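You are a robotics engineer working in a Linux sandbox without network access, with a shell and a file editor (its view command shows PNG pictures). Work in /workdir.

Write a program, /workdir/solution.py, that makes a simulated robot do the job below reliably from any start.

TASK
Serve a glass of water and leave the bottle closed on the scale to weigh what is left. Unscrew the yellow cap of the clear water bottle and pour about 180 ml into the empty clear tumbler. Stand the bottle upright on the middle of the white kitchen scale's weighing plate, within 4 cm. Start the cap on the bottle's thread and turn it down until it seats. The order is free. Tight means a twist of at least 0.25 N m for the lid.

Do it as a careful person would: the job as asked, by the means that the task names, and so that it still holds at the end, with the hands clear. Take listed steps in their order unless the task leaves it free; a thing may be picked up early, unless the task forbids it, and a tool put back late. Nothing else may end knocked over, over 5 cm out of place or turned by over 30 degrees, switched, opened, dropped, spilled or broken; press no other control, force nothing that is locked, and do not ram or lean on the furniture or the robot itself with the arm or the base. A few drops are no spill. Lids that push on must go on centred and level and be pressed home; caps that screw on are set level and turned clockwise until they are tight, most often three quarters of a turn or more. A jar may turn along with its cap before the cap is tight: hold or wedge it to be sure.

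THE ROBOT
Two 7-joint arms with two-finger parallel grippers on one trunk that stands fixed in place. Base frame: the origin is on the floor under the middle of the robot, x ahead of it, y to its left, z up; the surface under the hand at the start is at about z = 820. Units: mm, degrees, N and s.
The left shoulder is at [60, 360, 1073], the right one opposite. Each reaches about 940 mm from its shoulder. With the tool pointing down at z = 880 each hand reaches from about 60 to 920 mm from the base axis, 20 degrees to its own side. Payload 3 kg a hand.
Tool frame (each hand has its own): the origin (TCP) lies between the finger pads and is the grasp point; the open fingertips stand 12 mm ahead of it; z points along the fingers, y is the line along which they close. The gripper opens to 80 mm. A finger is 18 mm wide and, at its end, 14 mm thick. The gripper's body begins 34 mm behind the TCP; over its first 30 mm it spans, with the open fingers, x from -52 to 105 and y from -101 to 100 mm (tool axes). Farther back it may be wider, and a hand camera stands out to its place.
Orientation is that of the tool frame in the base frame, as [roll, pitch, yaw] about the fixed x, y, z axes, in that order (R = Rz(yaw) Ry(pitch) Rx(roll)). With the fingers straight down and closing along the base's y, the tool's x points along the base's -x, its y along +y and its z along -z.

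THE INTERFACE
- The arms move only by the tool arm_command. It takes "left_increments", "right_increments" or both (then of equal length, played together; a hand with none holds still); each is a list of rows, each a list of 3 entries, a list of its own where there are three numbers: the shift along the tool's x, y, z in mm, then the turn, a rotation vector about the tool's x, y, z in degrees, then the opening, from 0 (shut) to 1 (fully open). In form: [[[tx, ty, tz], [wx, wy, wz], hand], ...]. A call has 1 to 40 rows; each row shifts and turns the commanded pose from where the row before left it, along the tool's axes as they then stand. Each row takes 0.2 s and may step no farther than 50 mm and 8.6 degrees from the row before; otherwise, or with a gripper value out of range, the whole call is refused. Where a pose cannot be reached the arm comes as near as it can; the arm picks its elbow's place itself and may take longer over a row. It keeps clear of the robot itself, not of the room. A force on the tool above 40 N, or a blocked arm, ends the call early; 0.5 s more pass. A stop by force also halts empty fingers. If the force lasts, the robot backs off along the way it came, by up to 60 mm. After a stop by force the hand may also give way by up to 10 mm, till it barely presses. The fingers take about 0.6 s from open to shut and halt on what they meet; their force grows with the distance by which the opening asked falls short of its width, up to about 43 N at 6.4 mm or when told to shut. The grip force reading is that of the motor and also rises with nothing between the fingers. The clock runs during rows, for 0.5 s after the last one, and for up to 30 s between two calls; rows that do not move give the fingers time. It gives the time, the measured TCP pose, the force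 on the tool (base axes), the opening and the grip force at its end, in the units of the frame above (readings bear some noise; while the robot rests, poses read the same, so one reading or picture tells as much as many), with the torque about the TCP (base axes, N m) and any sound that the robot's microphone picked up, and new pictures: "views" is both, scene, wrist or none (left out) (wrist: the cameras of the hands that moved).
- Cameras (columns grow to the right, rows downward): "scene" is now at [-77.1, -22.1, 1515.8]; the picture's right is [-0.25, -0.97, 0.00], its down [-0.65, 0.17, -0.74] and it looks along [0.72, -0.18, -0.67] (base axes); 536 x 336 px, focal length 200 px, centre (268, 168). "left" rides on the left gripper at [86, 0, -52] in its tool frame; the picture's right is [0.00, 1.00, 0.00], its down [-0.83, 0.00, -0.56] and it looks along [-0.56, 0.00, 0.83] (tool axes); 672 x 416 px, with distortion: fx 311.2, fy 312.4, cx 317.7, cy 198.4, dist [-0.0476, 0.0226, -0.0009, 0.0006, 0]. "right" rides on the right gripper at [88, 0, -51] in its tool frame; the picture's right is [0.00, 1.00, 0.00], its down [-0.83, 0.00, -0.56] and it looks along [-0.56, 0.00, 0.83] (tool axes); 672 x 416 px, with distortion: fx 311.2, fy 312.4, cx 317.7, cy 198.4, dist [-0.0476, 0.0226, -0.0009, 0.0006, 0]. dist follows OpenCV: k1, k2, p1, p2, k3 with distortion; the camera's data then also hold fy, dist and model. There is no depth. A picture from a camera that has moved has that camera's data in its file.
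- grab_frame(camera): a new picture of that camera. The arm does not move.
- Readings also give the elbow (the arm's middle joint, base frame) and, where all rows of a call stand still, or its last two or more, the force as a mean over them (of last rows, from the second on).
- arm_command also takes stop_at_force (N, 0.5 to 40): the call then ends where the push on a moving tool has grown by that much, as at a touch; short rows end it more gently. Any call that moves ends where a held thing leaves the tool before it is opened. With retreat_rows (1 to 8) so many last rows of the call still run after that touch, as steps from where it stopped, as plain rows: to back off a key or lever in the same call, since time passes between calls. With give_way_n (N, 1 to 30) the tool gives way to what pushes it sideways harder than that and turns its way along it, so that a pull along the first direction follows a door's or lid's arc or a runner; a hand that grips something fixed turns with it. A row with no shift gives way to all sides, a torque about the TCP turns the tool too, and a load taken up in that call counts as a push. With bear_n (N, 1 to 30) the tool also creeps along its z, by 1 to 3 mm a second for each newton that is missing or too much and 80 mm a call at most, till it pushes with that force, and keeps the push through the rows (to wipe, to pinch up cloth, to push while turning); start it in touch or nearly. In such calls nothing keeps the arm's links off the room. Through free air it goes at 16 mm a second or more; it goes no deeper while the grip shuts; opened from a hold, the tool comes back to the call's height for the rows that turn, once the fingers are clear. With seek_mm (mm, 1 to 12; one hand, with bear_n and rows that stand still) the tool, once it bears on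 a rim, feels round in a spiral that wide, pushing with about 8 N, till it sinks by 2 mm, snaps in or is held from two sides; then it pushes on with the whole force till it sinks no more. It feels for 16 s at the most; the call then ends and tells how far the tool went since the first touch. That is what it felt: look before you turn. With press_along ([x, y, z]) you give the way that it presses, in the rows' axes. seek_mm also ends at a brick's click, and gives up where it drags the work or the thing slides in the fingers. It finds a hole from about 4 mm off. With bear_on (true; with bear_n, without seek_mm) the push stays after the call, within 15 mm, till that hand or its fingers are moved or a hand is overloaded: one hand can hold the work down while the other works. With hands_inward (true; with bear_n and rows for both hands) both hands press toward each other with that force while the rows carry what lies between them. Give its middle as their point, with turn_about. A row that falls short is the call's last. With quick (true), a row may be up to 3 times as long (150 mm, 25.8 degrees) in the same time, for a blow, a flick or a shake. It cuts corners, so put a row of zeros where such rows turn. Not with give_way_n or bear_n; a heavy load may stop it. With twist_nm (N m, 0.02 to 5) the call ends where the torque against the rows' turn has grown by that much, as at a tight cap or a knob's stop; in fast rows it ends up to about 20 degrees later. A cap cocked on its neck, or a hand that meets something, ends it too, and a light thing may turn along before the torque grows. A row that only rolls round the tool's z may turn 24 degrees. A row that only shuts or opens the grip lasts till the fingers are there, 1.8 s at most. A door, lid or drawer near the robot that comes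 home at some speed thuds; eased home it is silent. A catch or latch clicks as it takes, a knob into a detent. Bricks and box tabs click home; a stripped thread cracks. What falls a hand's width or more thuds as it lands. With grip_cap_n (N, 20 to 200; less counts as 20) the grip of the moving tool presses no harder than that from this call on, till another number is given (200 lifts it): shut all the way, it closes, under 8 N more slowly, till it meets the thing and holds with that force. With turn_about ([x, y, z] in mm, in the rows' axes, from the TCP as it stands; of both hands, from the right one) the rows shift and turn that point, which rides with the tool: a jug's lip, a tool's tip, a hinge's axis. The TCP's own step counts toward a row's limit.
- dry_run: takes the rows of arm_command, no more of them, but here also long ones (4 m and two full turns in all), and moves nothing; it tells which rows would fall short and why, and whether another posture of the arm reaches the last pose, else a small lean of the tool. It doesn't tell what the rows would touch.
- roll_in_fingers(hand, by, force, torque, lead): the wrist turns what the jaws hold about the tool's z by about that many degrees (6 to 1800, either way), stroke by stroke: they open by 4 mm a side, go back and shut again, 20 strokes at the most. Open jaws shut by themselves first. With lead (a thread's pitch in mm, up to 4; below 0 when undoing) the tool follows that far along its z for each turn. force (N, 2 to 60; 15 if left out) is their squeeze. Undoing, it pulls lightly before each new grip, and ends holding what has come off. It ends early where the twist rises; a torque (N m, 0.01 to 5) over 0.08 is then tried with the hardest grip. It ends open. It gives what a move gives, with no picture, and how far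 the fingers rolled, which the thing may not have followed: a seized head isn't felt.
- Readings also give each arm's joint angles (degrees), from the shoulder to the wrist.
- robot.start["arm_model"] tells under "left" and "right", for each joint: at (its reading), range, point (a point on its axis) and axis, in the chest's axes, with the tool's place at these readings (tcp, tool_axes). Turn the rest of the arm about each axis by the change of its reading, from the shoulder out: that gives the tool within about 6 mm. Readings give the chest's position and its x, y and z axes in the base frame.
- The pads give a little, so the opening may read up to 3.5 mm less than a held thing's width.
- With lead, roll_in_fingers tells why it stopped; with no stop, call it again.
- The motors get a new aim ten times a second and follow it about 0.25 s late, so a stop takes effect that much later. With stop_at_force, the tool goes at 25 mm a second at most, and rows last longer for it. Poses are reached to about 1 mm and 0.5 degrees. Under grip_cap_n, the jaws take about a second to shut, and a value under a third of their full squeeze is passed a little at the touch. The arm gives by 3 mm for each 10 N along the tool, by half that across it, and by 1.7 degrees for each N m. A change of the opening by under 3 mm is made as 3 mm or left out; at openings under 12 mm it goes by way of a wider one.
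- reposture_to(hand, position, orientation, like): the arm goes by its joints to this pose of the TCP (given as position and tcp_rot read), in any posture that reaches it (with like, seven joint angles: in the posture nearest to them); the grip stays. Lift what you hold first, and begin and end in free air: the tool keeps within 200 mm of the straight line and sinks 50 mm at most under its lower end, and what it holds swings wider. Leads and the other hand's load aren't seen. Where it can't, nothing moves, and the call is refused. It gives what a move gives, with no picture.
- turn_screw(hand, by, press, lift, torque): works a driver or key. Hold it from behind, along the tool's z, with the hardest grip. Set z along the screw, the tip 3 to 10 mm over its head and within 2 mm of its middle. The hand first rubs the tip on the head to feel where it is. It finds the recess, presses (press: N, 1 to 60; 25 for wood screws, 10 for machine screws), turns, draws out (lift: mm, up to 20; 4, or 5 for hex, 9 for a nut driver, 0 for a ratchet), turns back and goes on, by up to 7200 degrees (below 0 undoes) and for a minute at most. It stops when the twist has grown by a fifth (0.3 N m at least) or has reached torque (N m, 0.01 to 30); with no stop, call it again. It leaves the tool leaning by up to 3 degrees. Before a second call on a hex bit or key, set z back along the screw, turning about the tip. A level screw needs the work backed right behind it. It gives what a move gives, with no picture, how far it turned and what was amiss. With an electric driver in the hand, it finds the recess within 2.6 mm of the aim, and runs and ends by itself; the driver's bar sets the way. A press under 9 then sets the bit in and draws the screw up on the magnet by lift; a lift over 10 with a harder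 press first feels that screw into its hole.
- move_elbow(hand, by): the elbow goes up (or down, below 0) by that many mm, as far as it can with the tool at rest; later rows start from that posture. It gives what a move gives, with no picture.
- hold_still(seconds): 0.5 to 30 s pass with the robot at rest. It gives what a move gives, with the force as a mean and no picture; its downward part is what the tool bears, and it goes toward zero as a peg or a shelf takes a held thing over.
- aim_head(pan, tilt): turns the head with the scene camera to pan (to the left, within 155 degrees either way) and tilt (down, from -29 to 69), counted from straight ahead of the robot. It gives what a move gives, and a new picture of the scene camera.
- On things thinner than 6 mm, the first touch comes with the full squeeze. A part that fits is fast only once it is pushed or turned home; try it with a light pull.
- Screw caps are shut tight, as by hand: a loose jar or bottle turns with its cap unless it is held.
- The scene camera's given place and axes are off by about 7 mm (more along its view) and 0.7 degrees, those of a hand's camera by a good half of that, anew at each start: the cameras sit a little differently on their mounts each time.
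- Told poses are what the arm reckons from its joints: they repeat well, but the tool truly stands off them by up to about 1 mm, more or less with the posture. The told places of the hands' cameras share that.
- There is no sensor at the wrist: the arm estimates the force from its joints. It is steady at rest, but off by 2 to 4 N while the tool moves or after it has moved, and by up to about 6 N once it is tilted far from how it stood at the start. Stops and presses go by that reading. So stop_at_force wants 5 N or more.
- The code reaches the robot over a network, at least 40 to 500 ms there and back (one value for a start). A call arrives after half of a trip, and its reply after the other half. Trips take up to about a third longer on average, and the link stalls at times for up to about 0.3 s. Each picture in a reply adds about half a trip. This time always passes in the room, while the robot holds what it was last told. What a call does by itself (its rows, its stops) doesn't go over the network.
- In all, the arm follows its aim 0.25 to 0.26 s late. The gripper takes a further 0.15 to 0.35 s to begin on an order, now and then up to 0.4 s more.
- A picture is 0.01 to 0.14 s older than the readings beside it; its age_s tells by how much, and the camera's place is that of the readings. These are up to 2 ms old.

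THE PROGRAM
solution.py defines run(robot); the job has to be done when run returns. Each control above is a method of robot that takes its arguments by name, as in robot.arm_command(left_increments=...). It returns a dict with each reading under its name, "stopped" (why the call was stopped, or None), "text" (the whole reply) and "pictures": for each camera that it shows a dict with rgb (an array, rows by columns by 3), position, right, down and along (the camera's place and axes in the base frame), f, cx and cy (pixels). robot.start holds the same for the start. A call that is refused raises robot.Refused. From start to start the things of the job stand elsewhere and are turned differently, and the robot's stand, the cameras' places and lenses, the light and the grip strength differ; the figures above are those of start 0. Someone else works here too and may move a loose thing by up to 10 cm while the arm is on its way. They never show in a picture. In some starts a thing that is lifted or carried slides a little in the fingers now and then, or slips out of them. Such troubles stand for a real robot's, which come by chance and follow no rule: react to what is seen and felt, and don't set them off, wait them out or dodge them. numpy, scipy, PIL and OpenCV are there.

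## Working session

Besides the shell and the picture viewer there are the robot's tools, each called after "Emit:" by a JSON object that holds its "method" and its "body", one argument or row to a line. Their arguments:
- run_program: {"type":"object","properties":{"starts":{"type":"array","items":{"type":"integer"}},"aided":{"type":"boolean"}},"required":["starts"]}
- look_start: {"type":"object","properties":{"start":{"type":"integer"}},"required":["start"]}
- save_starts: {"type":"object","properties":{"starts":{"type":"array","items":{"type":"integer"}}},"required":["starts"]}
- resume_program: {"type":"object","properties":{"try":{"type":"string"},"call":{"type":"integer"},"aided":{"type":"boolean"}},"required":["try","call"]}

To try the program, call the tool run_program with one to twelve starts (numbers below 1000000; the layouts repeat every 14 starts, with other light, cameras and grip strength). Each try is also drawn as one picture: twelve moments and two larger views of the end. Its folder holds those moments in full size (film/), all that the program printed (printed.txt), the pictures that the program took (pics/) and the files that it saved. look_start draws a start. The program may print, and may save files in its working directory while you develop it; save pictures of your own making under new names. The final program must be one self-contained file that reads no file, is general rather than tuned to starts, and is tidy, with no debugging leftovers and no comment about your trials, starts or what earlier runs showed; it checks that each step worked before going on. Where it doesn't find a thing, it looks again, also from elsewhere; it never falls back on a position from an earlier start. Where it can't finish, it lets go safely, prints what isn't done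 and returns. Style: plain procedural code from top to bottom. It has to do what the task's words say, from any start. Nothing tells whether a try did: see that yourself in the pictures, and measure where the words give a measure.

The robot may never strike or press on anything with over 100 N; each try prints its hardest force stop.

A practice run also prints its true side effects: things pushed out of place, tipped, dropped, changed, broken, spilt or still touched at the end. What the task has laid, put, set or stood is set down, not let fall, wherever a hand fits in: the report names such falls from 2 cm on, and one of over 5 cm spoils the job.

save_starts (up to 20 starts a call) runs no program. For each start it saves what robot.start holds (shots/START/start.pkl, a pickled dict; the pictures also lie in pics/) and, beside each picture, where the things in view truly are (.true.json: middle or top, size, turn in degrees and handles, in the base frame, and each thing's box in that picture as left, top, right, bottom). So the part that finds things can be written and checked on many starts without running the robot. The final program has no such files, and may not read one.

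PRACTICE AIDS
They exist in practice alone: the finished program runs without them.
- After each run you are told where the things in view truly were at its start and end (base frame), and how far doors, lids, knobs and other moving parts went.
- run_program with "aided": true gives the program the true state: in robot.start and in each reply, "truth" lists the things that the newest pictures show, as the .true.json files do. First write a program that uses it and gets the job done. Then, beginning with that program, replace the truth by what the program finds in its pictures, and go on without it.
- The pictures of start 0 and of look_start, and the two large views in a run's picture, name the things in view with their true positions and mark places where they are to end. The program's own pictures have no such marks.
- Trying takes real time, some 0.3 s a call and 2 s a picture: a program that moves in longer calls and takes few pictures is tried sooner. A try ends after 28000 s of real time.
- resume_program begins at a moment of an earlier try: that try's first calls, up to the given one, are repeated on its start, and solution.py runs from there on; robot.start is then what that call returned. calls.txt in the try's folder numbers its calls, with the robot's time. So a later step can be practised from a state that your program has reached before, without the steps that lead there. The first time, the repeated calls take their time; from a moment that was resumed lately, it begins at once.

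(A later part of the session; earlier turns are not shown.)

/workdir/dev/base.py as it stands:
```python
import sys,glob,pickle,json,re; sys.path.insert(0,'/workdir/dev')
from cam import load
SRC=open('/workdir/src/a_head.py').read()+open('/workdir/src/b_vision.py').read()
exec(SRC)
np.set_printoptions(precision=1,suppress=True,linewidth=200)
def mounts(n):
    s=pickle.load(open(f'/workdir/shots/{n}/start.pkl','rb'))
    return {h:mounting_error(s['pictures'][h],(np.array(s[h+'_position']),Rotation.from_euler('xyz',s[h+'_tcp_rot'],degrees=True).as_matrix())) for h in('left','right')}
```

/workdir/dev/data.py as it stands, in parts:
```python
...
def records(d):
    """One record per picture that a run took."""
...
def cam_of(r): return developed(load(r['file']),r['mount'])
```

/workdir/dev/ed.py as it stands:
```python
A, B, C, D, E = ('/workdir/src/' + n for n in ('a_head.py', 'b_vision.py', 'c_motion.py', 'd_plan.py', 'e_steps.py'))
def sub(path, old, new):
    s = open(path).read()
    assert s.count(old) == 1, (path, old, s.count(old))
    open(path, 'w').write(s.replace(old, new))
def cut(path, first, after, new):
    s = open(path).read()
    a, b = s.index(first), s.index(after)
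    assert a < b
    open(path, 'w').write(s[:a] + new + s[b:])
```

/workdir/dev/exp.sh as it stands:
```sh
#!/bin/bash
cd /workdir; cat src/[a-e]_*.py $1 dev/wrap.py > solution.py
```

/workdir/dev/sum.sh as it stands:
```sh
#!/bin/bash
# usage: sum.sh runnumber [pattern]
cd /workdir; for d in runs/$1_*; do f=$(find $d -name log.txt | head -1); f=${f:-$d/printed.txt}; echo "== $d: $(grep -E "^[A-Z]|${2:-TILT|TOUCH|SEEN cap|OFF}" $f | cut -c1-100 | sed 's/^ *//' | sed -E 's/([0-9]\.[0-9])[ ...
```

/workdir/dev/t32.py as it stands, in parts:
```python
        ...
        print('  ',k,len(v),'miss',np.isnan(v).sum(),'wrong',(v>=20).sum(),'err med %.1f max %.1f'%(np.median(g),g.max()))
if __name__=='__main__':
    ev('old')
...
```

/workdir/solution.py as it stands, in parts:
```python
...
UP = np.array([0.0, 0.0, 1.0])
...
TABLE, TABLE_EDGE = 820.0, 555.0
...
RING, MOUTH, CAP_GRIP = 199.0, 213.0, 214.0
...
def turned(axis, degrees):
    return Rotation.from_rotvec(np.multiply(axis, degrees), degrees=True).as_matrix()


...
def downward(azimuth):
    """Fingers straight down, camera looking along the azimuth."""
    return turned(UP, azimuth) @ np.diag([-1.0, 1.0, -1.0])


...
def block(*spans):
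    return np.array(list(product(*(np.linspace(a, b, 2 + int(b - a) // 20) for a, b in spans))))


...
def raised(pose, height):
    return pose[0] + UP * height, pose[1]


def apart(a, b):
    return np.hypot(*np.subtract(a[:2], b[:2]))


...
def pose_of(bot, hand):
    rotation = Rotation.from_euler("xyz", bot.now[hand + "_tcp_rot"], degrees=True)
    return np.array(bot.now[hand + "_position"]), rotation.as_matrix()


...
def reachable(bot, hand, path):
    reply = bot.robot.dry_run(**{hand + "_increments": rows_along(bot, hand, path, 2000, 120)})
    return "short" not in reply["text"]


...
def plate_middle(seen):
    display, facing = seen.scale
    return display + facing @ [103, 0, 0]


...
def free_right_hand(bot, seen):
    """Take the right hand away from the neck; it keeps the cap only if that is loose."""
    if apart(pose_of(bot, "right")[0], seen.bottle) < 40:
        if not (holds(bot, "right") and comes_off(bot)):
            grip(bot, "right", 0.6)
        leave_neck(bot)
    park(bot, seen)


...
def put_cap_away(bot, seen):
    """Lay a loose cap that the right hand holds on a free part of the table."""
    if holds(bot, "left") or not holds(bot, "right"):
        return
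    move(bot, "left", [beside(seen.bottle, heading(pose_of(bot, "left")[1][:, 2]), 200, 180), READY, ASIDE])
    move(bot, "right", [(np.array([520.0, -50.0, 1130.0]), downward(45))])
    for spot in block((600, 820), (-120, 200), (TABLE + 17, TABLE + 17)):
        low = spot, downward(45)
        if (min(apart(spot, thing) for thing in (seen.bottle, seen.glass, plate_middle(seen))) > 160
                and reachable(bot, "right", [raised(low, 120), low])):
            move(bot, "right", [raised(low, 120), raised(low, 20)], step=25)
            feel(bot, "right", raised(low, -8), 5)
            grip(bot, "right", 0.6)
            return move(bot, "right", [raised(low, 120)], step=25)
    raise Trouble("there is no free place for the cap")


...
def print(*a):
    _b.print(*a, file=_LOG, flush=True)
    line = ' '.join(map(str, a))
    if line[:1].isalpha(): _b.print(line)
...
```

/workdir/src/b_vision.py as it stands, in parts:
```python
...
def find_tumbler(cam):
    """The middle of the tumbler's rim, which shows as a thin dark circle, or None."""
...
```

```bash
cd /workdir && grep -v TRUE runs/025_start101/log.txt | grep -B12 -A8 "^Stopped" | cut -c1-260; echo; grep -h "TEXT" runs/02[2345]*/log.txt | sed -E 's/[0-9.]+/N/g' | cut -c1-200 | sort | uniq -c | sort -rn | head -30; dev/sum.sh 025 "TILT|SEEN bottle's|CHOSE [0-9-]" | grep slid | cut -c1-600
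```

```text
 72 arm L 10  t80.3 w158 p[765.1 94.5 1052.8] e[170.1 -90.0 19.3] F[2.4 -0.5 -0.3] M[-0.09 0.39 -0.17] g[59.1 30.6] q7 -33.4
 73 dry_run R 1 
      TEXT every row is in reach
 74 arm R 7  t84.5 w166 p[768.4 -81.2 1270.2] e[-179.9 36.9 -92.7] F[1.5 -2.7 0.0] M[0.03 0.13 0.15] g[59.1 30.6] q7 -60.9
 75 grab_frame R  
   SEEN bottle's neck [109.7   0.   11.9]
 76 dry_run R 1 
      TEXT every row is in reach
 77 arm R 3  t86.0 w171 p[772.9 -200.0 1239.0] e[179.7 17.7 -100.5] F[1.0 -1.2 0.6] M[0.16 0.21 -0.03] g[59.1 30.6] q7 -61.8
 78 grab_frame R  
   SEEN glass [806. -14. 911.]
 79 arm L 14  t89.6 w178 p[769.2 100.9 1001.7] e[-90.1 -34.9 -80.5] F[2.1 1.1 1.1] M[-0.32 0.47 -0.2] g[59.1 30.6] q7 -82.1
Stopped: test.
 80 arm R 5 {'stop_at_force': 8} t91.5 w182 p[770.9 -199.3 1253.0] e[180.0 17.8 -100.4] F[1.9 -1.9 -0.4] M[0.21 0.45 0.23] g[59.1 30.6] q7 -62.0
 81 arm R 2  t92.3 w183 p[770.8 -199.3 1253.0] e[180.0 17.8 -100.4] F[2.0 -1.0 -0.4] M[0.05 0.38 0.16] g[59.1 30.6] q7 -62.1
      TEXT right hand out of reach, approached as far as the arm can: row 1 (row 1: the arm is stretched; short by 19.0 mm and 0.0 degrees)
While letting go: the right hand did not get where it should (None).
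 82 arm L 12  t95.5 w189 p[769.1 101.5 1052.5] e[-65.4 -89.7 -105.0] F[2.3 1.3 -0.9] M[-0.03 0.2 -0.15] g[59.1 30.6] q7 -33.2
 83 dry_run L 4 
      TEXT every row is in reach
   CHOSE (array([ 749.7, -187.5,  838. ]), np.float64(-10.441223924202795)) 37.0

    964       TEXT every row is in reach
     55       TEXT right hand would fall short: row N (row N: the arm is stretched; short by N mm and N degrees; no clear posture reaches the last pose from here)
     52       TEXT right hand would fall short: row N (row N: the arm is stretched; short by N mm and N degrees; no clear posture reaches the last pose from here; it does with the tool turned by [-N, -N, -N] 
     48       TEXT right hand would fall short: row N, N, N (row N: the arm is stretched; short by N mm and N degrees; another posture of the arm reaches the last pose)
     44       TEXT right hand would fall short: row N, N (row N: the arm would meet the other arm; short by N mm and N degrees; another posture of the arm reaches the last pose)
     34       TEXT right hand would fall short: row N (row N: the arm is stretched; short by N mm and N degrees; no clear posture reaches the last pose from here; it does with the tool turned by [N, -N, -N] d
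     28       TEXT right hand would fall short: row N, N, N (row N: the arm is stretched; short by N mm and N degrees; no clear posture reaches the last pose from here)
     10       TEXT right hand would fall short: row N, N, N (row N: the arm is stretched; short by N mm and N degrees; no clear posture reaches the last pose from here; it does with the tool turned by [N, -N,
      9       TEXT right hand would fall short: row N (row N: the arm is stretched; short by N mm and N degrees; no clear posture reaches the last pose from here; it does with the tool turned by [N, -N, N] de
      5       TEXT left hand out of reach, approached as far as the arm can: row N (row N: the arm would meet the other arm; short by N mm and N degrees)
      4       TEXT the right tool went since the first touch: [N, N, -N]
      3       TEXT the right tool went since the first touch: [N, -N, -N]
      3       TEXT the right tool went since the first touch: [-N, N, -N]
      2       TEXT stops so far: N, the hardest at N N
      2       TEXT right hand would fall short: row N (row N: the arm would meet the other arm; short by N mm and N degrees; another posture of the arm reaches the last pose)
      2       TEXT right hand out of reach, approached as far as the arm can: row N (row N: the arm is stretched; short by N mm and N degrees)
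      1       TEXT the right tool went since the first touch: [N, N, N]
      1       TEXT the right tool went since the first touch: [-N, -N, N]
      1       TEXT left hand out of reach, approached as far as the arm can: row N (row N: joint N at its end (N is at the shoulder); short by N mm and N degrees)
== runs/025_start104: MODE slid 104 /workdir/runs/025_start104;SEEN bottle's neck [95.8 0. 4.9];SEEN bottle's neck [80.2 -0. 6.2];SEEN bottle's neck None;SEEN bottle's neck [90.1 -0. 5.5];CHOSE 19.3 12.5;SEEN bottle's neck [85.3 -0. 7.2];TILT 87.7 asked 87.7;The glass holds 184 ml.;The closed bottle weighs 243 g.;Done.;
== runs/025_start111: MODE slid 111 /workdir/runs/025_start111;SEEN bottle's neck [97.4 0. 10.5];SEEN bottle's neck [80.9 -0. 8.2];SEEN bottle's neck None;SEEN bottle's neck [89.2 -0. 7.5];CHOSE 24.6 13.8;SEEN bottle's neck [90.2 0. 6.8];TILT 87.6 asked 87.7;The glass holds 179 ml.;The closed bottle weighs 248 g.;Done.;
```

```bash
cd /workdir/dev && cat > /tmp/e3.py <<'EOF'
from ed import *
sub(E, """    if apart(pose_of(bot, "right")[0], seen.bottle) < 40:
""", """    if np.linalg.norm(pose_of(bot, "right")[0] - seen.bottle - UP * MOUTH) < 70:
""")
sub(E, """    for spot in block((600, 820), (-120, 200), (TABLE + 17, TABLE + 17)):
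        low = spot, downward(45)
        if (min(apart(spot, thing) for thing in (seen.bottle, seen.glass, plate_middle(seen))) > 160
                and reachable(bot, "right", [raised(low, 120), low])):
""", """    for spot in block((600, 820), (plate_middle(seen)[1] + 150, 200), (TABLE + 17, TABLE + 17)):
        low = spot, downward(45)
        free = min(apart(spot, seen.bottle), apart(spot, seen.glass)) > 160
        if free and reachable(bot, "right", [raised(low, 120), low]):
""")
EOF
PYTHONPATH=. python /tmp/e3.py; cd ..; cat > dev/x_moved.py <<'EOF'


_survey = survey
def survey(bot, seen):
    import os
    _survey(bot, seen)
    n = int(os.getcwd().split('start')[-1])
    rng = np.random.default_rng(n)
    a = rng.uniform(0, 360); d = turned(UP, a)[:, 0] * 95
    mode = ['bottle', 'glass', 'scale'][n % 3]
    print('MODE', mode, d)
    if mode == 'bottle': seen.bottle = seen.bottle + d
    if mode == 'glass': seen.glass = seen.glass + d
    if mode == 'scale': seen.scale = seen.scale[0] + d, seen.scale[1]
EOF
dev/exp.sh dev/x_moved.py; python -c "import ast;ast.parse(open('solution.py').read())"
```

```text
(no output)
```

Emit:
{"method": "run_program", "body": {
  "starts": [137,138,139,140,141,142,143,144,145,146,147,148],
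  "aided": true
}}

```text
start 137: the program ran to its end; ended at 206 s after 148 calls; force stops 0; side effects: none; picture: runs/026_start137/film.png
truly, at the start (base frame, mm): water bottle middle [678.0, 178.0, 926.0], turned 90.0 degrees; tumbler middle [865.0, 21.0, 866.0], turned -113.0 degrees; kitchen scale pan top [747.0, -130.0, 838.0], turned -90.0 degrees; lid middle [678.0, 178.0, 1030.0], turned 90.0 degrees
truly, at the end (base frame, mm): water bottle middle [751.0, -127.0, 944.0], turned 68.0 degrees; tumbler middle [865.0, 21.0, 866.0], turned -113.0 degrees; kitchen scale pan top [747.0, -130.0, 838.0], turned -90.0 degrees; kitchen scale tare button middle [643.0, -185.0, 839.0], slid to -0.0 (shut 0.0, open 2.0); lid middle [751.0, -127.0, 1048.0], turned 103.0 degrees; kitchen scale middle [729.0, -130.0, 829.0], turned -90.0 degrees; top chest drawer middle [718.0, 150.0, 696.0], slid to 0.0 (shut 0.0, open 343.0)
truly, parts that move: kitchen scale tare button slides from 0 (shut) to 2 (open) mm: -0 at the start, -0 to -0 on the way, -0 at the end; top chest drawer slides from 0 (shut) to 343 (open) mm: 0 at the start, 0 to 0 on the way, 0 at the end; spray bottle trigger turns from 0 (shut) to 20 (open) degrees: -0 at the start, -0 to -0 on the way, -0 at the end; second chest drawer slides from 0 (shut) to 343 (open) mm: 0 at the start, 0 to 0 on the way, 0 at the end
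MODE scale [ 59.7 -73.9   0. ]
The glass holds 185 ml.
The closed bottle weighs 242 g.
Done.

start 138: the program ran to its end; ended at 207 s after 141 calls; force stops 0; side effects: none; picture: runs/026_start138/film.png
truly, at the start (base frame, mm): water bottle middle [767.0, 211.0, 926.0], turned 175.0 degrees; tumbler middle [607.0, 199.0, 866.0], turned 29.0 degrees; kitchen scale pan top [747.0, -180.0, 838.0], turned -90.0 degrees; lid middle [767.0, 211.0, 1030.0], turned 175.0 degrees; kitchen scale tare button middle [643.0, -235.0, 839.0], slid to -0.0 (shut 0.0, open 2.0)
truly, at the end (base frame, mm): water bottle middle [746.0, -179.0, 944.0], turned 148.0 degrees; tumbler middle [607.0, 199.0, 866.0], turned 29.0 degrees; kitchen scale pan top [747.0, -180.0, 838.0], turned -90.0 degrees; lid middle [746.0, -179.0, 1048.0], turned -171.0 degrees; kitchen scale tare button middle [643.0, -235.0, 839.0], slid to -0.0 (shut 0.0, open 2.0); kitchen scale middle [729.0, -180.0, 829.0], turned -90.0 degrees; top chest drawer middle [718.0, 100.0, 696.0], slid to 0.0 (shut 0.0, open 343.0)
truly, parts that move: kitchen scale tare button slides from 0 (shut) to 2 (open) mm: -0 at the start, -0 to -0 on the way, -0 at the end; spray bottle trigger turns from 0 (shut) to 20 (open) degrees: -0 at the start, -0 to -0 on the way, -0 at the end; top chest drawer slides from 0 (shut) to 343 (open) mm: 0 at the start, 0 to 0 on the way, 0 at the end
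MODE bottle [-85.1 -42.1   0. ]
The glass holds 189 ml.
The closed bottle weighs 238 g.
Done.

start 139: the program ran to its end; ended at 222 s after 149 calls; force stops 0; side effects: none; picture: runs/026_start139/film.png
truly, at the start (base frame, mm): water bottle middle [770.0, 82.0, 926.0], turned -169.0 degrees; tumbler middle [823.0, 190.0, 866.0], turned 113.0 degrees; kitchen scale pan top [747.0, -230.0, 838.0], turned -90.0 degrees; lid middle [770.0, 82.0, 1030.0], turned -169.0 degrees; kitchen scale tare button middle [643.0, -285.0, 839.0], slid to -0.0 (shut 0.0, open 2.0); spray bottle trigger middle [867.0, 421.0, 1045.0], turned to -0.0 degrees (shut 0.0, open 20.0); kitchen scale middle [729.0, -230.0, 829.0], turned -90.0 degrees; sponge middle [679.0, 270.0, 836.0]; spray bottle middle [849.0, 390.0, 955.0], turned -120.0 degrees
truly, at the end (base frame, mm): water bottle middle [753.0, -227.0, 944.0], turned -179.0 degrees; tumbler middle [823.0, 190.0, 866.0], turned 113.0 degrees; kitchen scale pan top [747.0, -230.0, 838.0], turned -90.0 degrees; lid middle [753.0, -227.0, 1048.0], turned -137.0 degrees; kitchen scale tare button middle [643.0, -285.0, 839.0], slid to -0.0 (shut 0.0, open 2.0); kitchen scale middle [729.0, -230.0, 829.0], turned -90.0 degrees; top chest drawer middle [718.0, 50.0, 696.0], slid to 0.0 (shut 0.0, open 343.0)
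truly, parts that move: kitchen scale tare button slides from 0 (shut) to 2 (open) mm: -0 at the start, -0 to -0 on the way, -0 at the end; spray bottle trigger turns from 0 (shut) to 20 (open) degrees: -0 at the start, -0 to -0 on the way, -0 at the end; top chest drawer slides from 0 (shut) to 343 (open) mm: 0 at the start, 0 to 0 on the way, 0 at the end; second chest drawer slides from 0 (shut) to 343 (open) mm: 0 at the start, 0 to 0 on the way, 0 at the end
MODE glass [-82.3  47.5   0. ]
The glass holds 185 ml.
The closed bottle weighs 242 g.
Done.

start 140: the program ran to its end; ended at 201 s after 166 calls; force stops 0; side effects: none; picture: runs/026_start140/film.png
truly, at the start (base frame, mm): water bottle middle [799.0, 206.0, 926.0], turned -73.0 degrees; tumbler middle [826.0, 82.0, 866.0], turned 58.0 degrees; kitchen scale pan top [747.0, -180.0, 838.0], turned -90.0 degrees; lid middle [799.0, 206.0, 1030.0], turned -73.0 degrees; spray bottle trigger middle [868.0, 471.0, 1045.0], turned to -0.0 degrees (shut 0.0, open 20.0); sponge middle [679.0, 320.0, 836.0]; kitchen scale tare button middle [643.0, -235.0, 839.0], slid to -0.0 (shut 0.0, open 2.0); kitchen scale middle [729.0, -180.0, 829.0], turned -90.0 degrees; spray bottle middle [849.0, 440.0, 955.0], turned -120.0 degrees
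truly, at the end (base frame, mm): water bottle middle [742.0, -183.0, 944.0], turned -86.0 degrees; tumbler middle [826.0, 82.0, 866.0], turned 58.0 degrees; kitchen scale pan top [747.0, -180.0, 838.0], turned -90.0 degrees; lid middle [742.0, -183.0, 1048.0], turned -49.0 degrees; kitchen scale tare button middle [643.0, -235.0, 839.0], slid to -0.0 (shut 0.0, open 2.0); kitchen scale middle [729.0, -180.0, 829.0], turned -90.0 degrees; top chest drawer middle [718.0, 100.0, 696.0], slid to 0.0 (shut 0.0, open 343.0)
truly, parts that move: spray bottle trigger turns from 0 (shut) to 20 (open) degrees: -0 at the start, -0 to -0 on the way, -0 at the end; kitchen scale tare button slides from 0 (shut) to 2 (open) mm: -0 at the start, -0 to -0 on the way, -0 at the end; top chest drawer slides from 0 (shut) to 343 (open) mm: 0 at the start, 0 to 0 on the way, 0 at the end; second chest drawer slides from 0 (shut) to 343 (open) mm: 0 at the start, 0 to 0 on the way, 0 at the end
MODE scale [-47.  -82.6   0. ]
The bottle slipped out of the fingers; looking for it.
The glass holds 181 ml.
The closed bottle weighs 246 g.
Done.

start 141: the program ran to its end; ended at 212 s after 155 calls; force stops 0; side effects: none; picture: runs/026_start141/film.png
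truly, at the start (base frame, mm): water bottle middle [821.0, 265.0, 926.0], turned -37.0 degrees; tumbler middle [885.0, 2.0, 866.0], turned -163.0 degrees; kitchen scale pan top [747.0, -230.0, 838.0], turned -90.0 degrees; lid middle [821.0, 265.0, 1030.0], turned -37.0 degrees; kitchen scale tare button middle [643.0, -285.0, 839.0], slid to -0.0 (shut 0.0, open 2.0); spray bottle trigger middle [867.0, 421.0, 1045.0], turned to -0.0 degrees (shut 0.0, open 20.0); sponge middle [679.0, 270.0, 836.0]; kitchen scale middle [729.0, -230.0, 829.0], turned -90.0 degrees
truly, at the end (base frame, mm): water bottle middle [747.0, -232.0, 944.0], turned -89.0 degrees; tumbler middle [885.0, 2.0, 866.0], turned -163.0 degrees; kitchen scale pan top [747.0, -230.0, 838.0], turned -90.0 degrees; lid middle [747.0, -232.0, 1048.0], turned -38.0 degrees; kitchen scale tare button middle [643.0, -285.0, 839.0], slid to -0.0 (shut 0.0, open 2.0); kitchen scale middle [729.0, -230.0, 829.0], turned -90.0 degrees; top chest drawer middle [718.0, 50.0, 696.0], slid to 0.0 (shut 0.0, open 343.0)
truly, parts that move: kitchen scale tare button slides from 0 (shut) to 2 (open) mm: -0 at the start, -0 to -0 on the way, -0 at the end; spray bottle trigger turns from 0 (shut) to 20 (open) degrees: -0 at the start, -0 to -0 on the way, -0 at the end; top chest drawer slides from 0 (shut) to 343 (open) mm: 0 at the start, 0 to 0 on the way, 0 at the end; second chest drawer slides from 0 (shut) to 343 (open) mm: 0 at the start, 0 to 0 on the way, 0 at the end
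MODE bottle [ -8.2 -94.6   0. ]
The glass holds 177 ml.
The closed bottle weighs 250 g.
Done.

start 142: the program ran to its end; ended at 226 s after 151 calls; force stops 0; side effects: none; picture: runs/026_start142/film.png
truly, at the start (base frame, mm): water bottle middle [756.0, 176.0, 926.0], turned 115.0 degrees; tumbler middle [798.0, 52.0, 866.0], turned 144.0 degrees; kitchen scale pan top [747.0, -180.0, 838.0], turned -90.0 degrees; lid middle [756.0, 176.0, 1030.0], turned 115.0 degrees; sponge middle [679.0, 320.0, 836.0]; kitchen scale tare button middle [643.0, -235.0, 839.0], slid to -0.0 (shut 0.0, open 2.0); spray bottle trigger middle [868.0, 471.0, 1045.0], turned to -0.0 degrees (shut 0.0, open 20.0)
truly, at the end (base frame, mm): water bottle middle [751.0, -174.0, 944.0], turned 94.0 degrees; tumbler middle [798.0, 52.0, 866.0], turned 144.0 degrees; kitchen scale pan top [747.0, -180.0, 838.0], turned -90.0 degrees; lid middle [751.0, -174.0, 1048.0], turned 129.0 degrees; kitchen scale tare button middle [643.0, -235.0, 839.0], slid to -0.0 (shut 0.0, open 2.0); kitchen scale middle [729.0, -180.0, 829.0], turned -90.0 degrees; top chest drawer middle [718.0, 100.0, 696.0], slid to 0.0 (shut 0.0, open 343.0)
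truly, parts that move: kitchen scale tare button slides from 0 (shut) to 2 (open) mm: -0 at the start, -0 to -0 on the way, -0 at the end; spray bottle trigger turns from 0 (shut) to 20 (open) degrees: -0 at the start, -0 to -0 on the way, -0 at the end; top chest drawer slides from 0 (shut) to 343 (open) mm: 0 at the start, 0 to 0 on the way, 0 at the end; second chest drawer slides from 0 (shut) to 343 (open) mm: 0 at the start, 0 to 0 on the way, 0 at the end
MODE glass [94.1 13.3  0. ]
The glass holds 181 ml.
The closed bottle weighs 246 g.
Done.

start 143: the program ran to its end; ended at 201 s after 147 calls; force stops 0; side effects: none; picture: runs/026_start143/film.png
truly, at the start (base frame, mm): water bottle middle [749.0, 194.0, 926.0], turned 120.0 degrees; tumbler middle [804.0, -12.0, 866.0], turned -111.0 degrees; kitchen scale pan top [747.0, -180.0, 838.0], turned -90.0 degrees; lid middle [749.0, 194.0, 1030.0], turned 120.0 degrees; spray bottle trigger middle [868.0, 471.0, 1045.0], turned to -0.0 degrees (shut 0.0, open 20.0); sponge middle [679.0, 320.0, 836.0]; spray bottle middle [849.0, 440.0, 955.0], turned -120.0 degrees; kitchen scale tare button middle [643.0, -235.0, 839.0], slid to -0.0 (shut 0.0, open 2.0)
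truly, at the end (base frame, mm): water bottle middle [752.0, -178.0, 944.0], turned 93.0 degrees; tumbler middle [804.0, -12.0, 866.0], turned -111.0 degrees; kitchen scale pan top [747.0, -180.0, 838.0], turned -90.0 degrees; lid middle [752.0, -178.0, 1048.0], turned 128.0 degrees; kitchen scale tare button middle [643.0, -235.0, 839.0], slid to -0.0 (shut 0.0, open 2.0); kitchen scale middle [729.0, -180.0, 829.0], turned -90.0 degrees; top chest drawer middle [718.0, 100.0, 696.0], slid to 0.0 (shut 0.0, open 343.0)
truly, parts that move: spray bottle trigger turns from 0 (shut) to 20 (open) degrees: -0 at the start, -0 to -0 on the way, -0 at the end; kitchen scale tare button slides from 0 (shut) to 2 (open) mm: -0 at the start, -0 to -0 on the way, -0 at the end; top chest drawer slides from 0 (shut) to 343 (open) mm: 0 at the start, 0 to 0 on the way, 0 at the end; second chest drawer slides from 0 (shut) to 343 (open) mm: 0 at the start, 0 to 0 on the way, 0 at the end
MODE scale [-81.3  49.2   0. ]
The glass holds 184 ml.
The closed bottle weighs 243 g.
Done.

start 144: the program ran to its end; ended at 230 s after 157 calls; force stops 0; side effects: none; picture: runs/026_start144/film.png
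truly, at the start (base frame, mm): water bottle middle [716.0, 173.0, 926.0], turned -29.0 degrees; tumbler middle [735.0, 40.0, 866.0], turned -167.0 degrees; kitchen scale pan top [747.0, -180.0, 838.0], turned -90.0 degrees; lid middle [716.0, 173.0, 1030.0], turned -29.0 degrees; sponge middle [679.0, 320.0, 836.0]; kitchen scale tare button middle [643.0, -235.0, 839.0], slid to -0.0 (shut 0.0, open 2.0); spray bottle middle [849.0, 440.0, 955.0], turned -120.0 degrees; kitchen scale middle [729.0, -180.0, 829.0], turned -90.0 degrees
truly, at the end (base frame, mm): water bottle middle [747.0, -181.0, 944.0], turned -45.0 degrees; tumbler middle [735.0, 40.0, 866.0], turned -167.0 degrees; kitchen scale pan top [747.0, -180.0, 838.0], turned -90.0 degrees; lid middle [747.0, -181.0, 1048.0], turned -8.0 degrees; kitchen scale tare button middle [643.0, -235.0, 839.0], slid to -0.0 (shut 0.0, open 2.0); kitchen scale middle [729.0, -180.0, 829.0], turned -90.0 degrees; top chest drawer middle [718.0, 100.0, 696.0], slid to 0.0 (shut 0.0, open 343.0)
truly, parts that move: kitchen scale tare button slides from 0 (shut) to 2 (open) mm: -0 at the start, -0 to -0 on the way, -0 at the end; spray bottle trigger turns from 0 (shut) to 20 (open) degrees: -0 at the start, -0 to -0 on the way, -0 at the end; top chest drawer slides from 0 (shut) to 343 (open) mm: 0 at the start, 0 to 0 on the way, 0 at the end; second chest drawer slides from 0 (shut) to 343 (open) mm: 0 at the start, 0 to 0 on the way, 0 at the end
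MODE bottle [ 25.2 -91.6   0. ]
The glass holds 183 ml.
The closed bottle weighs 244 g.
Done.

start 145: the program ran to its end; ended at 195 s after 147 calls; force stops 0; side effects: none; picture: runs/026_start145/film.png
truly, at the start (base frame, mm): water bottle middle [706.0, 152.0, 926.0], turned 69.0 degrees; tumbler middle [837.0, 129.0, 866.0], turned -110.0 degrees; kitchen scale pan top [747.0, -130.0, 838.0], turned -90.0 degrees; lid middle [706.0, 152.0, 1030.0], turned 69.0 degrees; kitchen scale tare button middle [643.0, -185.0, 839.0], slid to -0.0 (shut 0.0, open 2.0)
truly, at the end (base frame, mm): water bottle middle [748.0, -125.0, 944.0], turned 48.0 degrees; tumbler middle [837.0, 129.0, 866.0], turned -110.0 degrees; kitchen scale pan top [747.0, -130.0, 838.0], turned -90.0 degrees; lid middle [748.0, -125.0, 1048.0], turned 78.0 degrees; kitchen scale tare button middle [643.0, -185.0, 839.0], slid to -0.0 (shut 0.0, open 2.0); kitchen scale middle [729.0, -130.0, 829.0], turned -90.0 degrees; top chest drawer middle [718.0, 150.0, 696.0], slid to 0.0 (shut 0.0, open 343.0)
truly, parts that move: kitchen scale tare button slides from 0 (shut) to 2 (open) mm: -0 at the start, -0 to -0 on the way, -0 at the end; top chest drawer slides from 0 (shut) to 343 (open) mm: 0 at the start, 0 to 0 on the way, 0 at the end; spray bottle trigger turns from 0 (shut) to 20 (open) degrees: -0 at the start, -0 to -0 on the way, -0 at the end; second chest drawer slides from 0 (shut) to 343 (open) mm: 0 at the start, 0 to 0 on the way, 0 at the end
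MODE glass [-76.6 -56.1   0. ]
The glass holds 185 ml.
The closed bottle weighs 242 g.
Done.

start 146: the program ran to its end; ended at 205 s after 156 calls; force stops 0; side effects: none; picture: runs/026_start146/film.png
truly, at the start (base frame, mm): water bottle middle [654.0, 185.0, 926.0], turned -79.0 degrees; tumbler middle [786.0, 119.0, 866.0], turned 108.0 degrees; kitchen scale pan top [747.0, -180.0, 838.0], turned -90.0 degrees; lid middle [654.0, 185.0, 1030.0], turned -79.0 degrees; kitchen scale tare button middle [643.0, -235.0, 839.0], slid to -0.0 (shut 0.0, open 2.0); sponge middle [679.0, 320.0, 836.0]; kitchen scale middle [729.0, -180.0, 829.0], turned -90.0 degrees
truly, at the end (base frame, mm): water bottle middle [748.0, -185.0, 944.0], turned -104.0 degrees; tumbler middle [786.0, 119.0, 866.0], turned 108.0 degrees; kitchen scale pan top [747.0, -180.0, 838.0], turned -90.0 degrees; lid middle [748.0, -185.0, 1048.0], turned -69.0 degrees; kitchen scale tare button middle [643.0, -235.0, 839.0], slid to -0.0 (shut 0.0, open 2.0); kitchen scale middle [729.0, -180.0, 829.0], turned -90.0 degrees; top chest drawer middle [718.0, 100.0, 696.0], slid to 0.0 (shut 0.0, open 343.0)
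truly, parts that move: kitchen scale tare button slides from 0 (shut) to 2 (open) mm: -0 at the start, -0 to -0 on the way, -0 at the end; spray bottle trigger turns from 0 (shut) to 20 (open) degrees: -0 at the start, -0 to -0 on the way, -0 at the end; top chest drawer slides from 0 (shut) to 343 (open) mm: 0 at the start, 0 to 0 on the way, 0 at the end; second chest drawer slides from 0 (shut) to 343 (open) mm: 0 at the start, 0 to 0 on the way, 0 at the end
MODE scale [ 29.6 -90.3   0. ]
The glass holds 181 ml.
The closed bottle weighs 246 g.
Done.

start 147: the program ran to its end; ended at 11 s after 14 calls; force stops 0; side effects: none; picture: runs/026_start147/film.png
truly, at the start (base frame, mm): water bottle middle [808.0, 229.0, 926.0], turned -37.0 degrees; tumbler middle [942.0, 31.0, 866.0], turned -143.0 degrees; kitchen scale pan top [747.0, -180.0, 838.0], turned -90.0 degrees; kitchen scale tare button middle [643.0, -235.0, 839.0], slid to -0.0 (shut 0.0, open 2.0); lid middle [808.0, 229.0, 1030.0], turned -37.0 degrees; kitchen scale middle [729.0, -180.0, 829.0], turned -90.0 degrees
truly, at the end (base frame, mm): water bottle middle [808.0, 229.0, 926.0], turned -37.0 degrees; tumbler middle [942.0, 31.0, 866.0], turned -143.0 degrees; kitchen scale pan top [747.0, -180.0, 838.0], turned -90.0 degrees; lid middle [808.0, 229.0, 1030.0], turned -37.0 degrees; spray bottle trigger middle [867.0, 472.0, 1045.0], turned to -0.0 degrees (shut 0.0, open 20.0); spray bottle middle [849.0, 440.0, 955.0], turned -120.0 degrees; sponge middle [679.0, 320.0, 836.0]; top chest drawer middle [718.0, 100.0, 696.0], slid to 0.0 (shut 0.0, open 343.0)
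truly, parts that move: kitchen scale tare button slides from 0 (shut) to 2 (open) mm: -0 at the start, -0 to -0 on the way, -0 at the end; spray bottle trigger turns from 0 (shut) to 20 (open) degrees: -0 at the start, -0 to -0 on the way, -0 at the end; top chest drawer slides from 0 (shut) to 343 (open) mm: 0 at the start, 0 to 0 on the way, 0 at the end
MODE bottle [94.8 -6.3  0. ]
Stopped: the bottle is not to be seen.
Not done: pouring the water; closing the bottle; leaving it on the middle of the scale.

start 148: the program ran to its end; ended at 40 s after 44 calls; force stops 0; side effects: glass was pushed out of place; picture: runs/026_start148/film.png
truly, at the start (base frame, mm): water bottle middle [789.0, 122.0, 926.0], turned 20.0 degrees; tumbler middle [648.0, -13.0, 866.0], turned -97.0 degrees; kitchen scale pan top [747.0, -180.0, 838.0], turned -90.0 degrees; spray bottle trigger middle [868.0, 471.0, 1045.0], turned to -0.0 degrees (shut 0.0, open 20.0); lid middle [789.0, 122.0, 1030.0], turned 20.0 degrees; kitchen scale tare button middle [643.0, -235.0, 839.0], slid to -0.0 (shut 0.0, open 2.0); sponge middle [679.0, 320.0, 836.0]; kitchen scale middle [729.0, -180.0, 829.0], turned -90.0 degrees; spray bottle middle [849.0, 440.0, 955.0], turned -120.0 degrees
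truly, at the end (base frame, mm): water bottle middle [751.0, -172.0, 944.0], turned 38.0 degrees; tumbler middle [705.0, -5.0, 866.0], turned -98.0 degrees; kitchen scale pan top [747.0, -180.0, 838.0], turned -90.0 degrees; kitchen scale tare button middle [643.0, -235.0, 839.0], slid to -0.0 (shut 0.0, open 2.0); lid middle [751.0, -172.0, 1048.0], turned 38.0 degrees; kitchen scale middle [729.0, -180.0, 829.0], turned -90.0 degrees
truly, parts that move: spray bottle trigger turns from 0 (shut) to 20 (open) degrees: -0 at the start, -0 to -0 on the way, -0 at the end; kitchen scale tare button slides from 0 (shut) to 2 (open) mm: -0 at the start, -0 to -0 on the way, -0 at the end; top chest drawer slides from 0 (shut) to 343 (open) mm: 0 at the start, 0 to 0 on the way, 0 at the end; second chest drawer slides from 0 (shut) to 343 (open) mm: 0 at the start, 0 to 0 on the way, 0 at the end
MODE glass [-61.7 -72.2   0. ]
Stopped: the left hand has no clear way.
Not done: pouring the water; closing the bottle; leaving it on the middle of the scale.
```

```bash
cd /workdir && grep -v TRUE runs/026_start147/log.txt | cut -c1-170; grep -E "SEEN|CHOSE|TRUE tumbler" runs/026_start148/log.txt | cut -c1-120; echo; grep -h "SEEN bottle None" runs/02[2-6]*/log.txt | wc -l; grep -h "SEEN bottle .* glass" runs/02[2-6]*/log.txt | wc -l; grep -h "SEEN bottle .* glass None" runs/02[2-6]*/log.txt | wc -l; nproc
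```

```text
   MOUNT {'left': [-2.71, 1.49, -0.09, -0.02, -0.17, -0.25], 'right': [0.95, 2.12, 4.04, -0.03, -0.06, -0.2]}
  1 arm R 6  t1.9 w1 p[588.1 -62.0 1248.2] e[180.0 12.2 -135.1] F[-1.3 -1.5 -0.8] M[0.04 -0.28 0.01] g[80.0 80.0] q7 -17.1
  2 reposture_to L   t5.1 w3 p[560.4 209.9 1180.2] e[-179.9 -74.9 20.0] F[-0.9 -0.1 -1.7] M[0.43 -0.27 0.02] g[80.0 80.0] q7 -62.0
  3 grab_frame L  
  4 grab_frame R  
   SEEN [811.4 235.2 820. ] [952.  36. 911.] [ 745.5 -178.   838. ] [ 845.  451. 1025.]
MODE bottle [94.8 -6.3  0. ]
  5 dry_run L 3 
      TEXT every row is in reach
   CHOSE (np.float64(19.19467277039907), 115.0) 56.8
  6 arm L 7  t8.3 w7 p[837.2 204.9 1076.1] e[-70.3 -90.0 -90.3] F[-1.4 2.2 -1.1] M[0.33 -0.31 -0.35] g[80.0 80.0] q7 -38.2
  7 grab_frame L  
   SEEN bottle None glass None
  8 dry_run R 1 
      TEXT right hand would fall short: row 1 (row 1: the arm is stretched; short by 188.0 mm and 25.0 degrees; no clear posture reaches the last pose from here)
  9 dry_run R 1 
      TEXT right hand would fall short: row 1 (row 1: the arm is stretched; short by 112.0 mm and 11.0 degrees; no clear posture reaches the last pose from here)
 10 dry_run R 1 
      TEXT right hand would fall short: row 1 (row 1: the arm is stretched; short by 89.0 mm and 2.0 degrees; no clear posture reaches the last pose from here)
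 11 dry_run R 1 
      TEXT right hand would fall short: row 1 (row 1: the arm is stretched; short by 80.0 mm and 11.0 degrees; no clear posture reaches the last pose from here)
 12 dry_run R 1 
      TEXT every row is in reach
 13 arm R 4  t10.9 w10 p[660.6 58.6 1252.7] e[179.9 26.1 -145.0] F[-1.1 -2.0 -0.1] M[0.06 -0.11 0.13] g[80.0 80.0] q7 2.5
 14 grab_frame R  
   SEEN bottle None
Stopped: the bottle is not to be seen.
Not done: pouring the water; closing the bottle; leaving it on the middle of the scale.
      TRUE tumbler [648.0, -13.0, 866.0] -97.0 0
   SEEN [790.4 119.1 820. ] [646. -12. 911.] [ 746.5 -177.1  838. ] [ 851.  448. 1025.]
   CHOSE (np.float64(9.74253438357809), 115.0) 38.0
   SEEN bottle [787.5 118.7 820. ] glass None
   SEEN bottle [785.9 119.  820. ] glass None
      TRUE tumbler [649.0, -14.0, 866.0] -97.0 0
      TRUE tumbler [705.0, -5.0, 866.0] -98.0 0
      TRUE tumbler [705.0, -5.0, 866.0] -98.0 1
      TRUE tumbler [705.0, -4.0, 867.0] -98.0 2
      TRUE tumbler [705.0, -5.0, 866.0] -98.0 0
   SEEN bottle's neck [93.9 -0.   4. ]
   CHOSE (array([ 746.5, -177.1,  838. ]), np.float64(24.963385660831527)) 14.7
   SEEN scale (array([ 640.5, -177.5,  838. ]), array([[ 1., -0.,  0.],
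   SEEN bottle [ 749.5 -170.5  838. ]
   SEEN bottle [ 750.1 -168.9  838. ]

8
338
207
2
```

```bash
cd /workdir/dev && cat > t_glass.py <<'EOF'
from data import *
from multiprocessing import Pool
def job(d):
    out=[]
    for r in records(d):
        if 'tumbler' not in r['T']: continue
        cam=cam_of(r); g=find_tumbler(cam)
        ctx=r['hand'][0]+' '+(re.sub(r'[\[\(].*|None.*','',r['after'][0]) if r['after'] else '-')
        e=None if g is None else apart(g,r['T']['tumbler'][0])
        out.append((ctx,e,d,r['n'],r['start']%14))
    return out
if __name__=='__main__':
    ds=sorted(glob.glob('/workdir/runs/023_*')+glob.glob('/workdir/runs/022_*'))+['/workdir/runs/026_start137','/workdir/runs/026_start138']
    res=sum(Pool(4).map(job,ds),[])
    from collections import defaultdict
    by=defaultdict(list)
    for x in res: by[x[0]].append(x)
    for k,v in sorted(by.items()):
        es=[x[1] for x in v if x[1] is not None]
        print(k,len(v),'found',len(es),'>10:',[(round(x[1]),x[2][-12:],x[3]) for x in v if x[1] is not None and x[1]>10][:8],'missed layouts',sorted({x[4] for x in v if x[1] is None}))
EOF
OMP_NUM_THREADS=1 python t_glass.py
```

```text
l - 26 found 22 >10: [] missed layouts [4, 8]
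l OCR  80 found 45 >10: [(10, '022_start119', 37), (10, '022_start119', 112), (10, '022_start119', 149)] missed layouts [0, 2, 5, 6, 8, 9, 10, 11, 12, 13]
l OFF 1.072305432754662 1 found 1 >10: [] missed layouts []
l OFF 1.2769129149562835 1 found 1 >10: [] missed layouts []
l OFF 1.4164126567367052 1 found 0 >10: [] missed layouts [6]
l OFF 1.4587307011781392 1 found 0 >10: [] missed layouts [13]
l OFF 1.6403045474077773 1 found 0 >10: [] missed layouts [6]
l OFF 1.7265709715301958 1 found 0 >10: [] missed layouts [12]
l OFF 1.7911957230068074 1 found 1 >10: [] missed layouts []
l OFF 1.938259666886661 1 found 0 >10: [] missed layouts [6]
l OFF 1.9768099086729218 1 found 1 >10: [] missed layouts []
l OFF 10.346846104977915 1 found 1 >10: [] missed layouts []
l OFF 10.527481512088247 1 found 1 >10: [] missed layouts []
l OFF 10.649452681474282 1 found 1 >10: [] missed layouts []
l OFF 10.815211114502247 1 found 1 >10: [] missed layouts []
l OFF 11.224597939496194 1 found 1 >10: [] missed layouts []
l OFF 11.231483939793241 1 found 1 >10: [] missed layouts []
l OFF 11.37639777447772 1 found 1 >10: [] missed layouts []
l OFF 11.993693907791512 1 found 0 >10: [] missed layouts [5]
l OFF 12.534496175933343 1 found 1 >10: [] missed layouts []
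l OFF 14.83223481995589 1 found 0 >10: [] missed layouts [8]
l OFF 16.629992105696566 1 found 1 >10: [] missed layouts []
l OFF 19.73489592976262 1 found 0 >10: [] missed layouts [2]
l OFF 2.105197459509651 1 found 1 >10: [] missed layouts []
l OFF 2.1911151916744296 1 found 1 >10: [] missed layouts []
l OFF 2.4475790357422227 1 found 1 >10: [] missed layouts []
l OFF 2.72895422673976 1 found 0 >10: [] missed layouts [13]
l OFF 2.777827198313815 1 found 1 >10: [] missed layouts []
l OFF 2.80320399223072 1 found 1 >10: [] missed layouts []
l OFF 2.9762943099928973 1 found 0 >10: [] missed layouts [10]
l OFF 3.0860178595917427 1 found 0 >10: [] missed layouts [10]
l OFF 3.1354906899779524 1 found 0 >10: [] missed layouts [12]
l OFF 3.354120793875411 1 found 1 >10: [] missed layouts []
l OFF 3.3553039677331142 1 found 1 >10: [(10, '022_start119', 111)] missed layouts []
l OFF 3.4206792972450333 1 found 0 >10: [] missed layouts [5]
l OFF 3.4691731806076107 1 found 0 >10: [] missed layouts [9]
l OFF 3.5057192137850617 1 found 0 >10: [] missed layouts [6]
l OFF 3.603433312584622 1 found 0 >10: [] missed layouts [5]
l OFF 3.619397634547464 1 found 0 >10: [] missed layouts [13]
l OFF 3.6878610181204805 1 found 1 >10: [(10, '022_start119', 148)] missed layouts []
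l OFF 3.6918403194654865 1 found 1 >10: [] missed layouts []
l OFF 3.776385139266689 1 found 1 >10: [] missed layouts []
l OFF 3.9539502229103416 1 found 1 >10: [] missed layouts []
l OFF 3.9857257880882573 1 found 0 >10: [] missed layouts [12]
l OFF 4.053628026452122 1 found 1 >10: [] missed layouts []
l OFF 4.218559829185614 1 found 1 >10: [] missed layouts []
l OFF 4.273566608170513 1 found 1 >10: [] missed layouts []
l OFF 4.4170631219643175 1 found 0 >10: [] missed layouts [6]
l OFF 4.513643445690945 1 found 0 >10: [] missed layouts [6]
l OFF 4.701079668669428 1 found 1 >10: [] missed layouts []
l OFF 4.784843481501208 1 found 1 >10: [] missed layouts []
l OFF 4.840990701429506 1 found 1 >10: [] missed layouts []
l OFF 4.890646723866989 1 found 1 >10: [] missed layouts []
l OFF 5.016867543745519 1 found 1 >10: [(10, '022_start119', 36)] missed layouts []
l OFF 5.223705810250234 1 found 1 >10: [] missed layouts []
l OFF 5.334049157364257 1 found 0 >10: [] missed layouts [9]
l OFF 5.845643799584095 1 found 0 >10: [] missed layouts [6]
l OFF 6.111623709573545 1 found 0 >10: [] missed layouts [11]
l OFF 6.26822111741448 1 found 1 >10: [] missed layouts []
l OFF 6.397218939414276 1 found 0 >10: [] missed layouts [0]
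l OFF 6.456189850073127 1 found 1 >10: [] missed layouts []
l OFF 6.499571410215623 1 found 0 >10: [] missed layouts [12]
l OFF 6.5159014522872125 1 found 1 >10: [] missed layouts []
l OFF 6.735887146408751 1 found 1 >10: [] missed layouts []
l OFF 6.7481823187494845 1 found 0 >10: [] missed layouts [12]
l OFF 6.77595292544409 1 found 1 >10: [] missed layouts []
l OFF 7.102226169111005 1 found 1 >10: [] missed layouts []
l OFF 7.363281844807973 1 found 1 >10: [] missed layouts []
l OFF 7.719823240076099 1 found 0 >10: [] missed layouts [5]
l OFF 7.951141106261907 1 found 1 >10: [] missed layouts []
l OFF 7.983352567835139 1 found 0 >10: [] missed layouts [5]
l OFF 8.01048575779769 1 found 0 >10: [] missed layouts [9]
l OFF 8.048820067549576 1 found 0 >10: [] missed layouts [5]
l OFF 8.12920931896979 1 found 1 >10: [] missed layouts []
l OFF 8.216912734505756 1 found 0 >10: [] missed layouts [8]
l OFF 8.414168023171099 1 found 0 >10: [] missed layouts [12]
l OFF 8.67317908253777 1 found 1 >10: [] missed layouts []
l OFF 8.826655761336369 1 found 0 >10: [] missed layouts [0]
l OFF 8.993193610276476 1 found 1 >10: [] missed layouts []
l OFF 9.171253932925934 1 found 1 >10: [] missed layouts []
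l OFF 9.327416479303427 1 found 1 >10: [] missed layouts []
l OFF 9.571670819142124 1 found 0 >10: [] missed layouts [9]
l SEEN bottle  169 found 65 >10: [] missed layouts [0, 1, 2, 3, 4, 5, 6, 8, 9, 10, 12, 13]
r - 52 found 42 >10: [] missed layouts [1, 7, 12, 13]
r SEEN  26 found 25 >10: [] missed layouts [13]
r SEEN bottle  160 found 113 >10: [(10, '022_start113', 32), (10, '022_start113', 36), (10, '022_start113', 141), (12, '022_start114', 31), (12, '022_start114', 35), (12, '022_start114', 116), (12, '022_start114', 120), (12, '022_start114', 153)] missed layouts [1, 3, 7, 8, 9, 10, 12, 13]
r SEEN bottle's neck  78 found 1 >10: [] missed layouts [0, 1, 2, 3, 4, 5, 6, 7, 8, 9, 10, 11, 12, 13]
r SEEN cap  52 found 4 >10: [] missed layouts [0, 1, 2, 3, 4, 5, 6, 7, 9, 10, 11, 12, 13]
r SEEN glass  56 found 56 >10: [] missed layouts []
r SEEN neck  52 found 2 >10: [] missed layouts [0, 1, 2, 3, 4, 5, 6, 7, 8, 9, 10, 11, 12, 13]
r SEEN scale  56 found 3 >10: [] missed layouts [0, 1, 2, 3, 4, 5, 6, 7, 8, 9, 10, 11, 12, 13]
```

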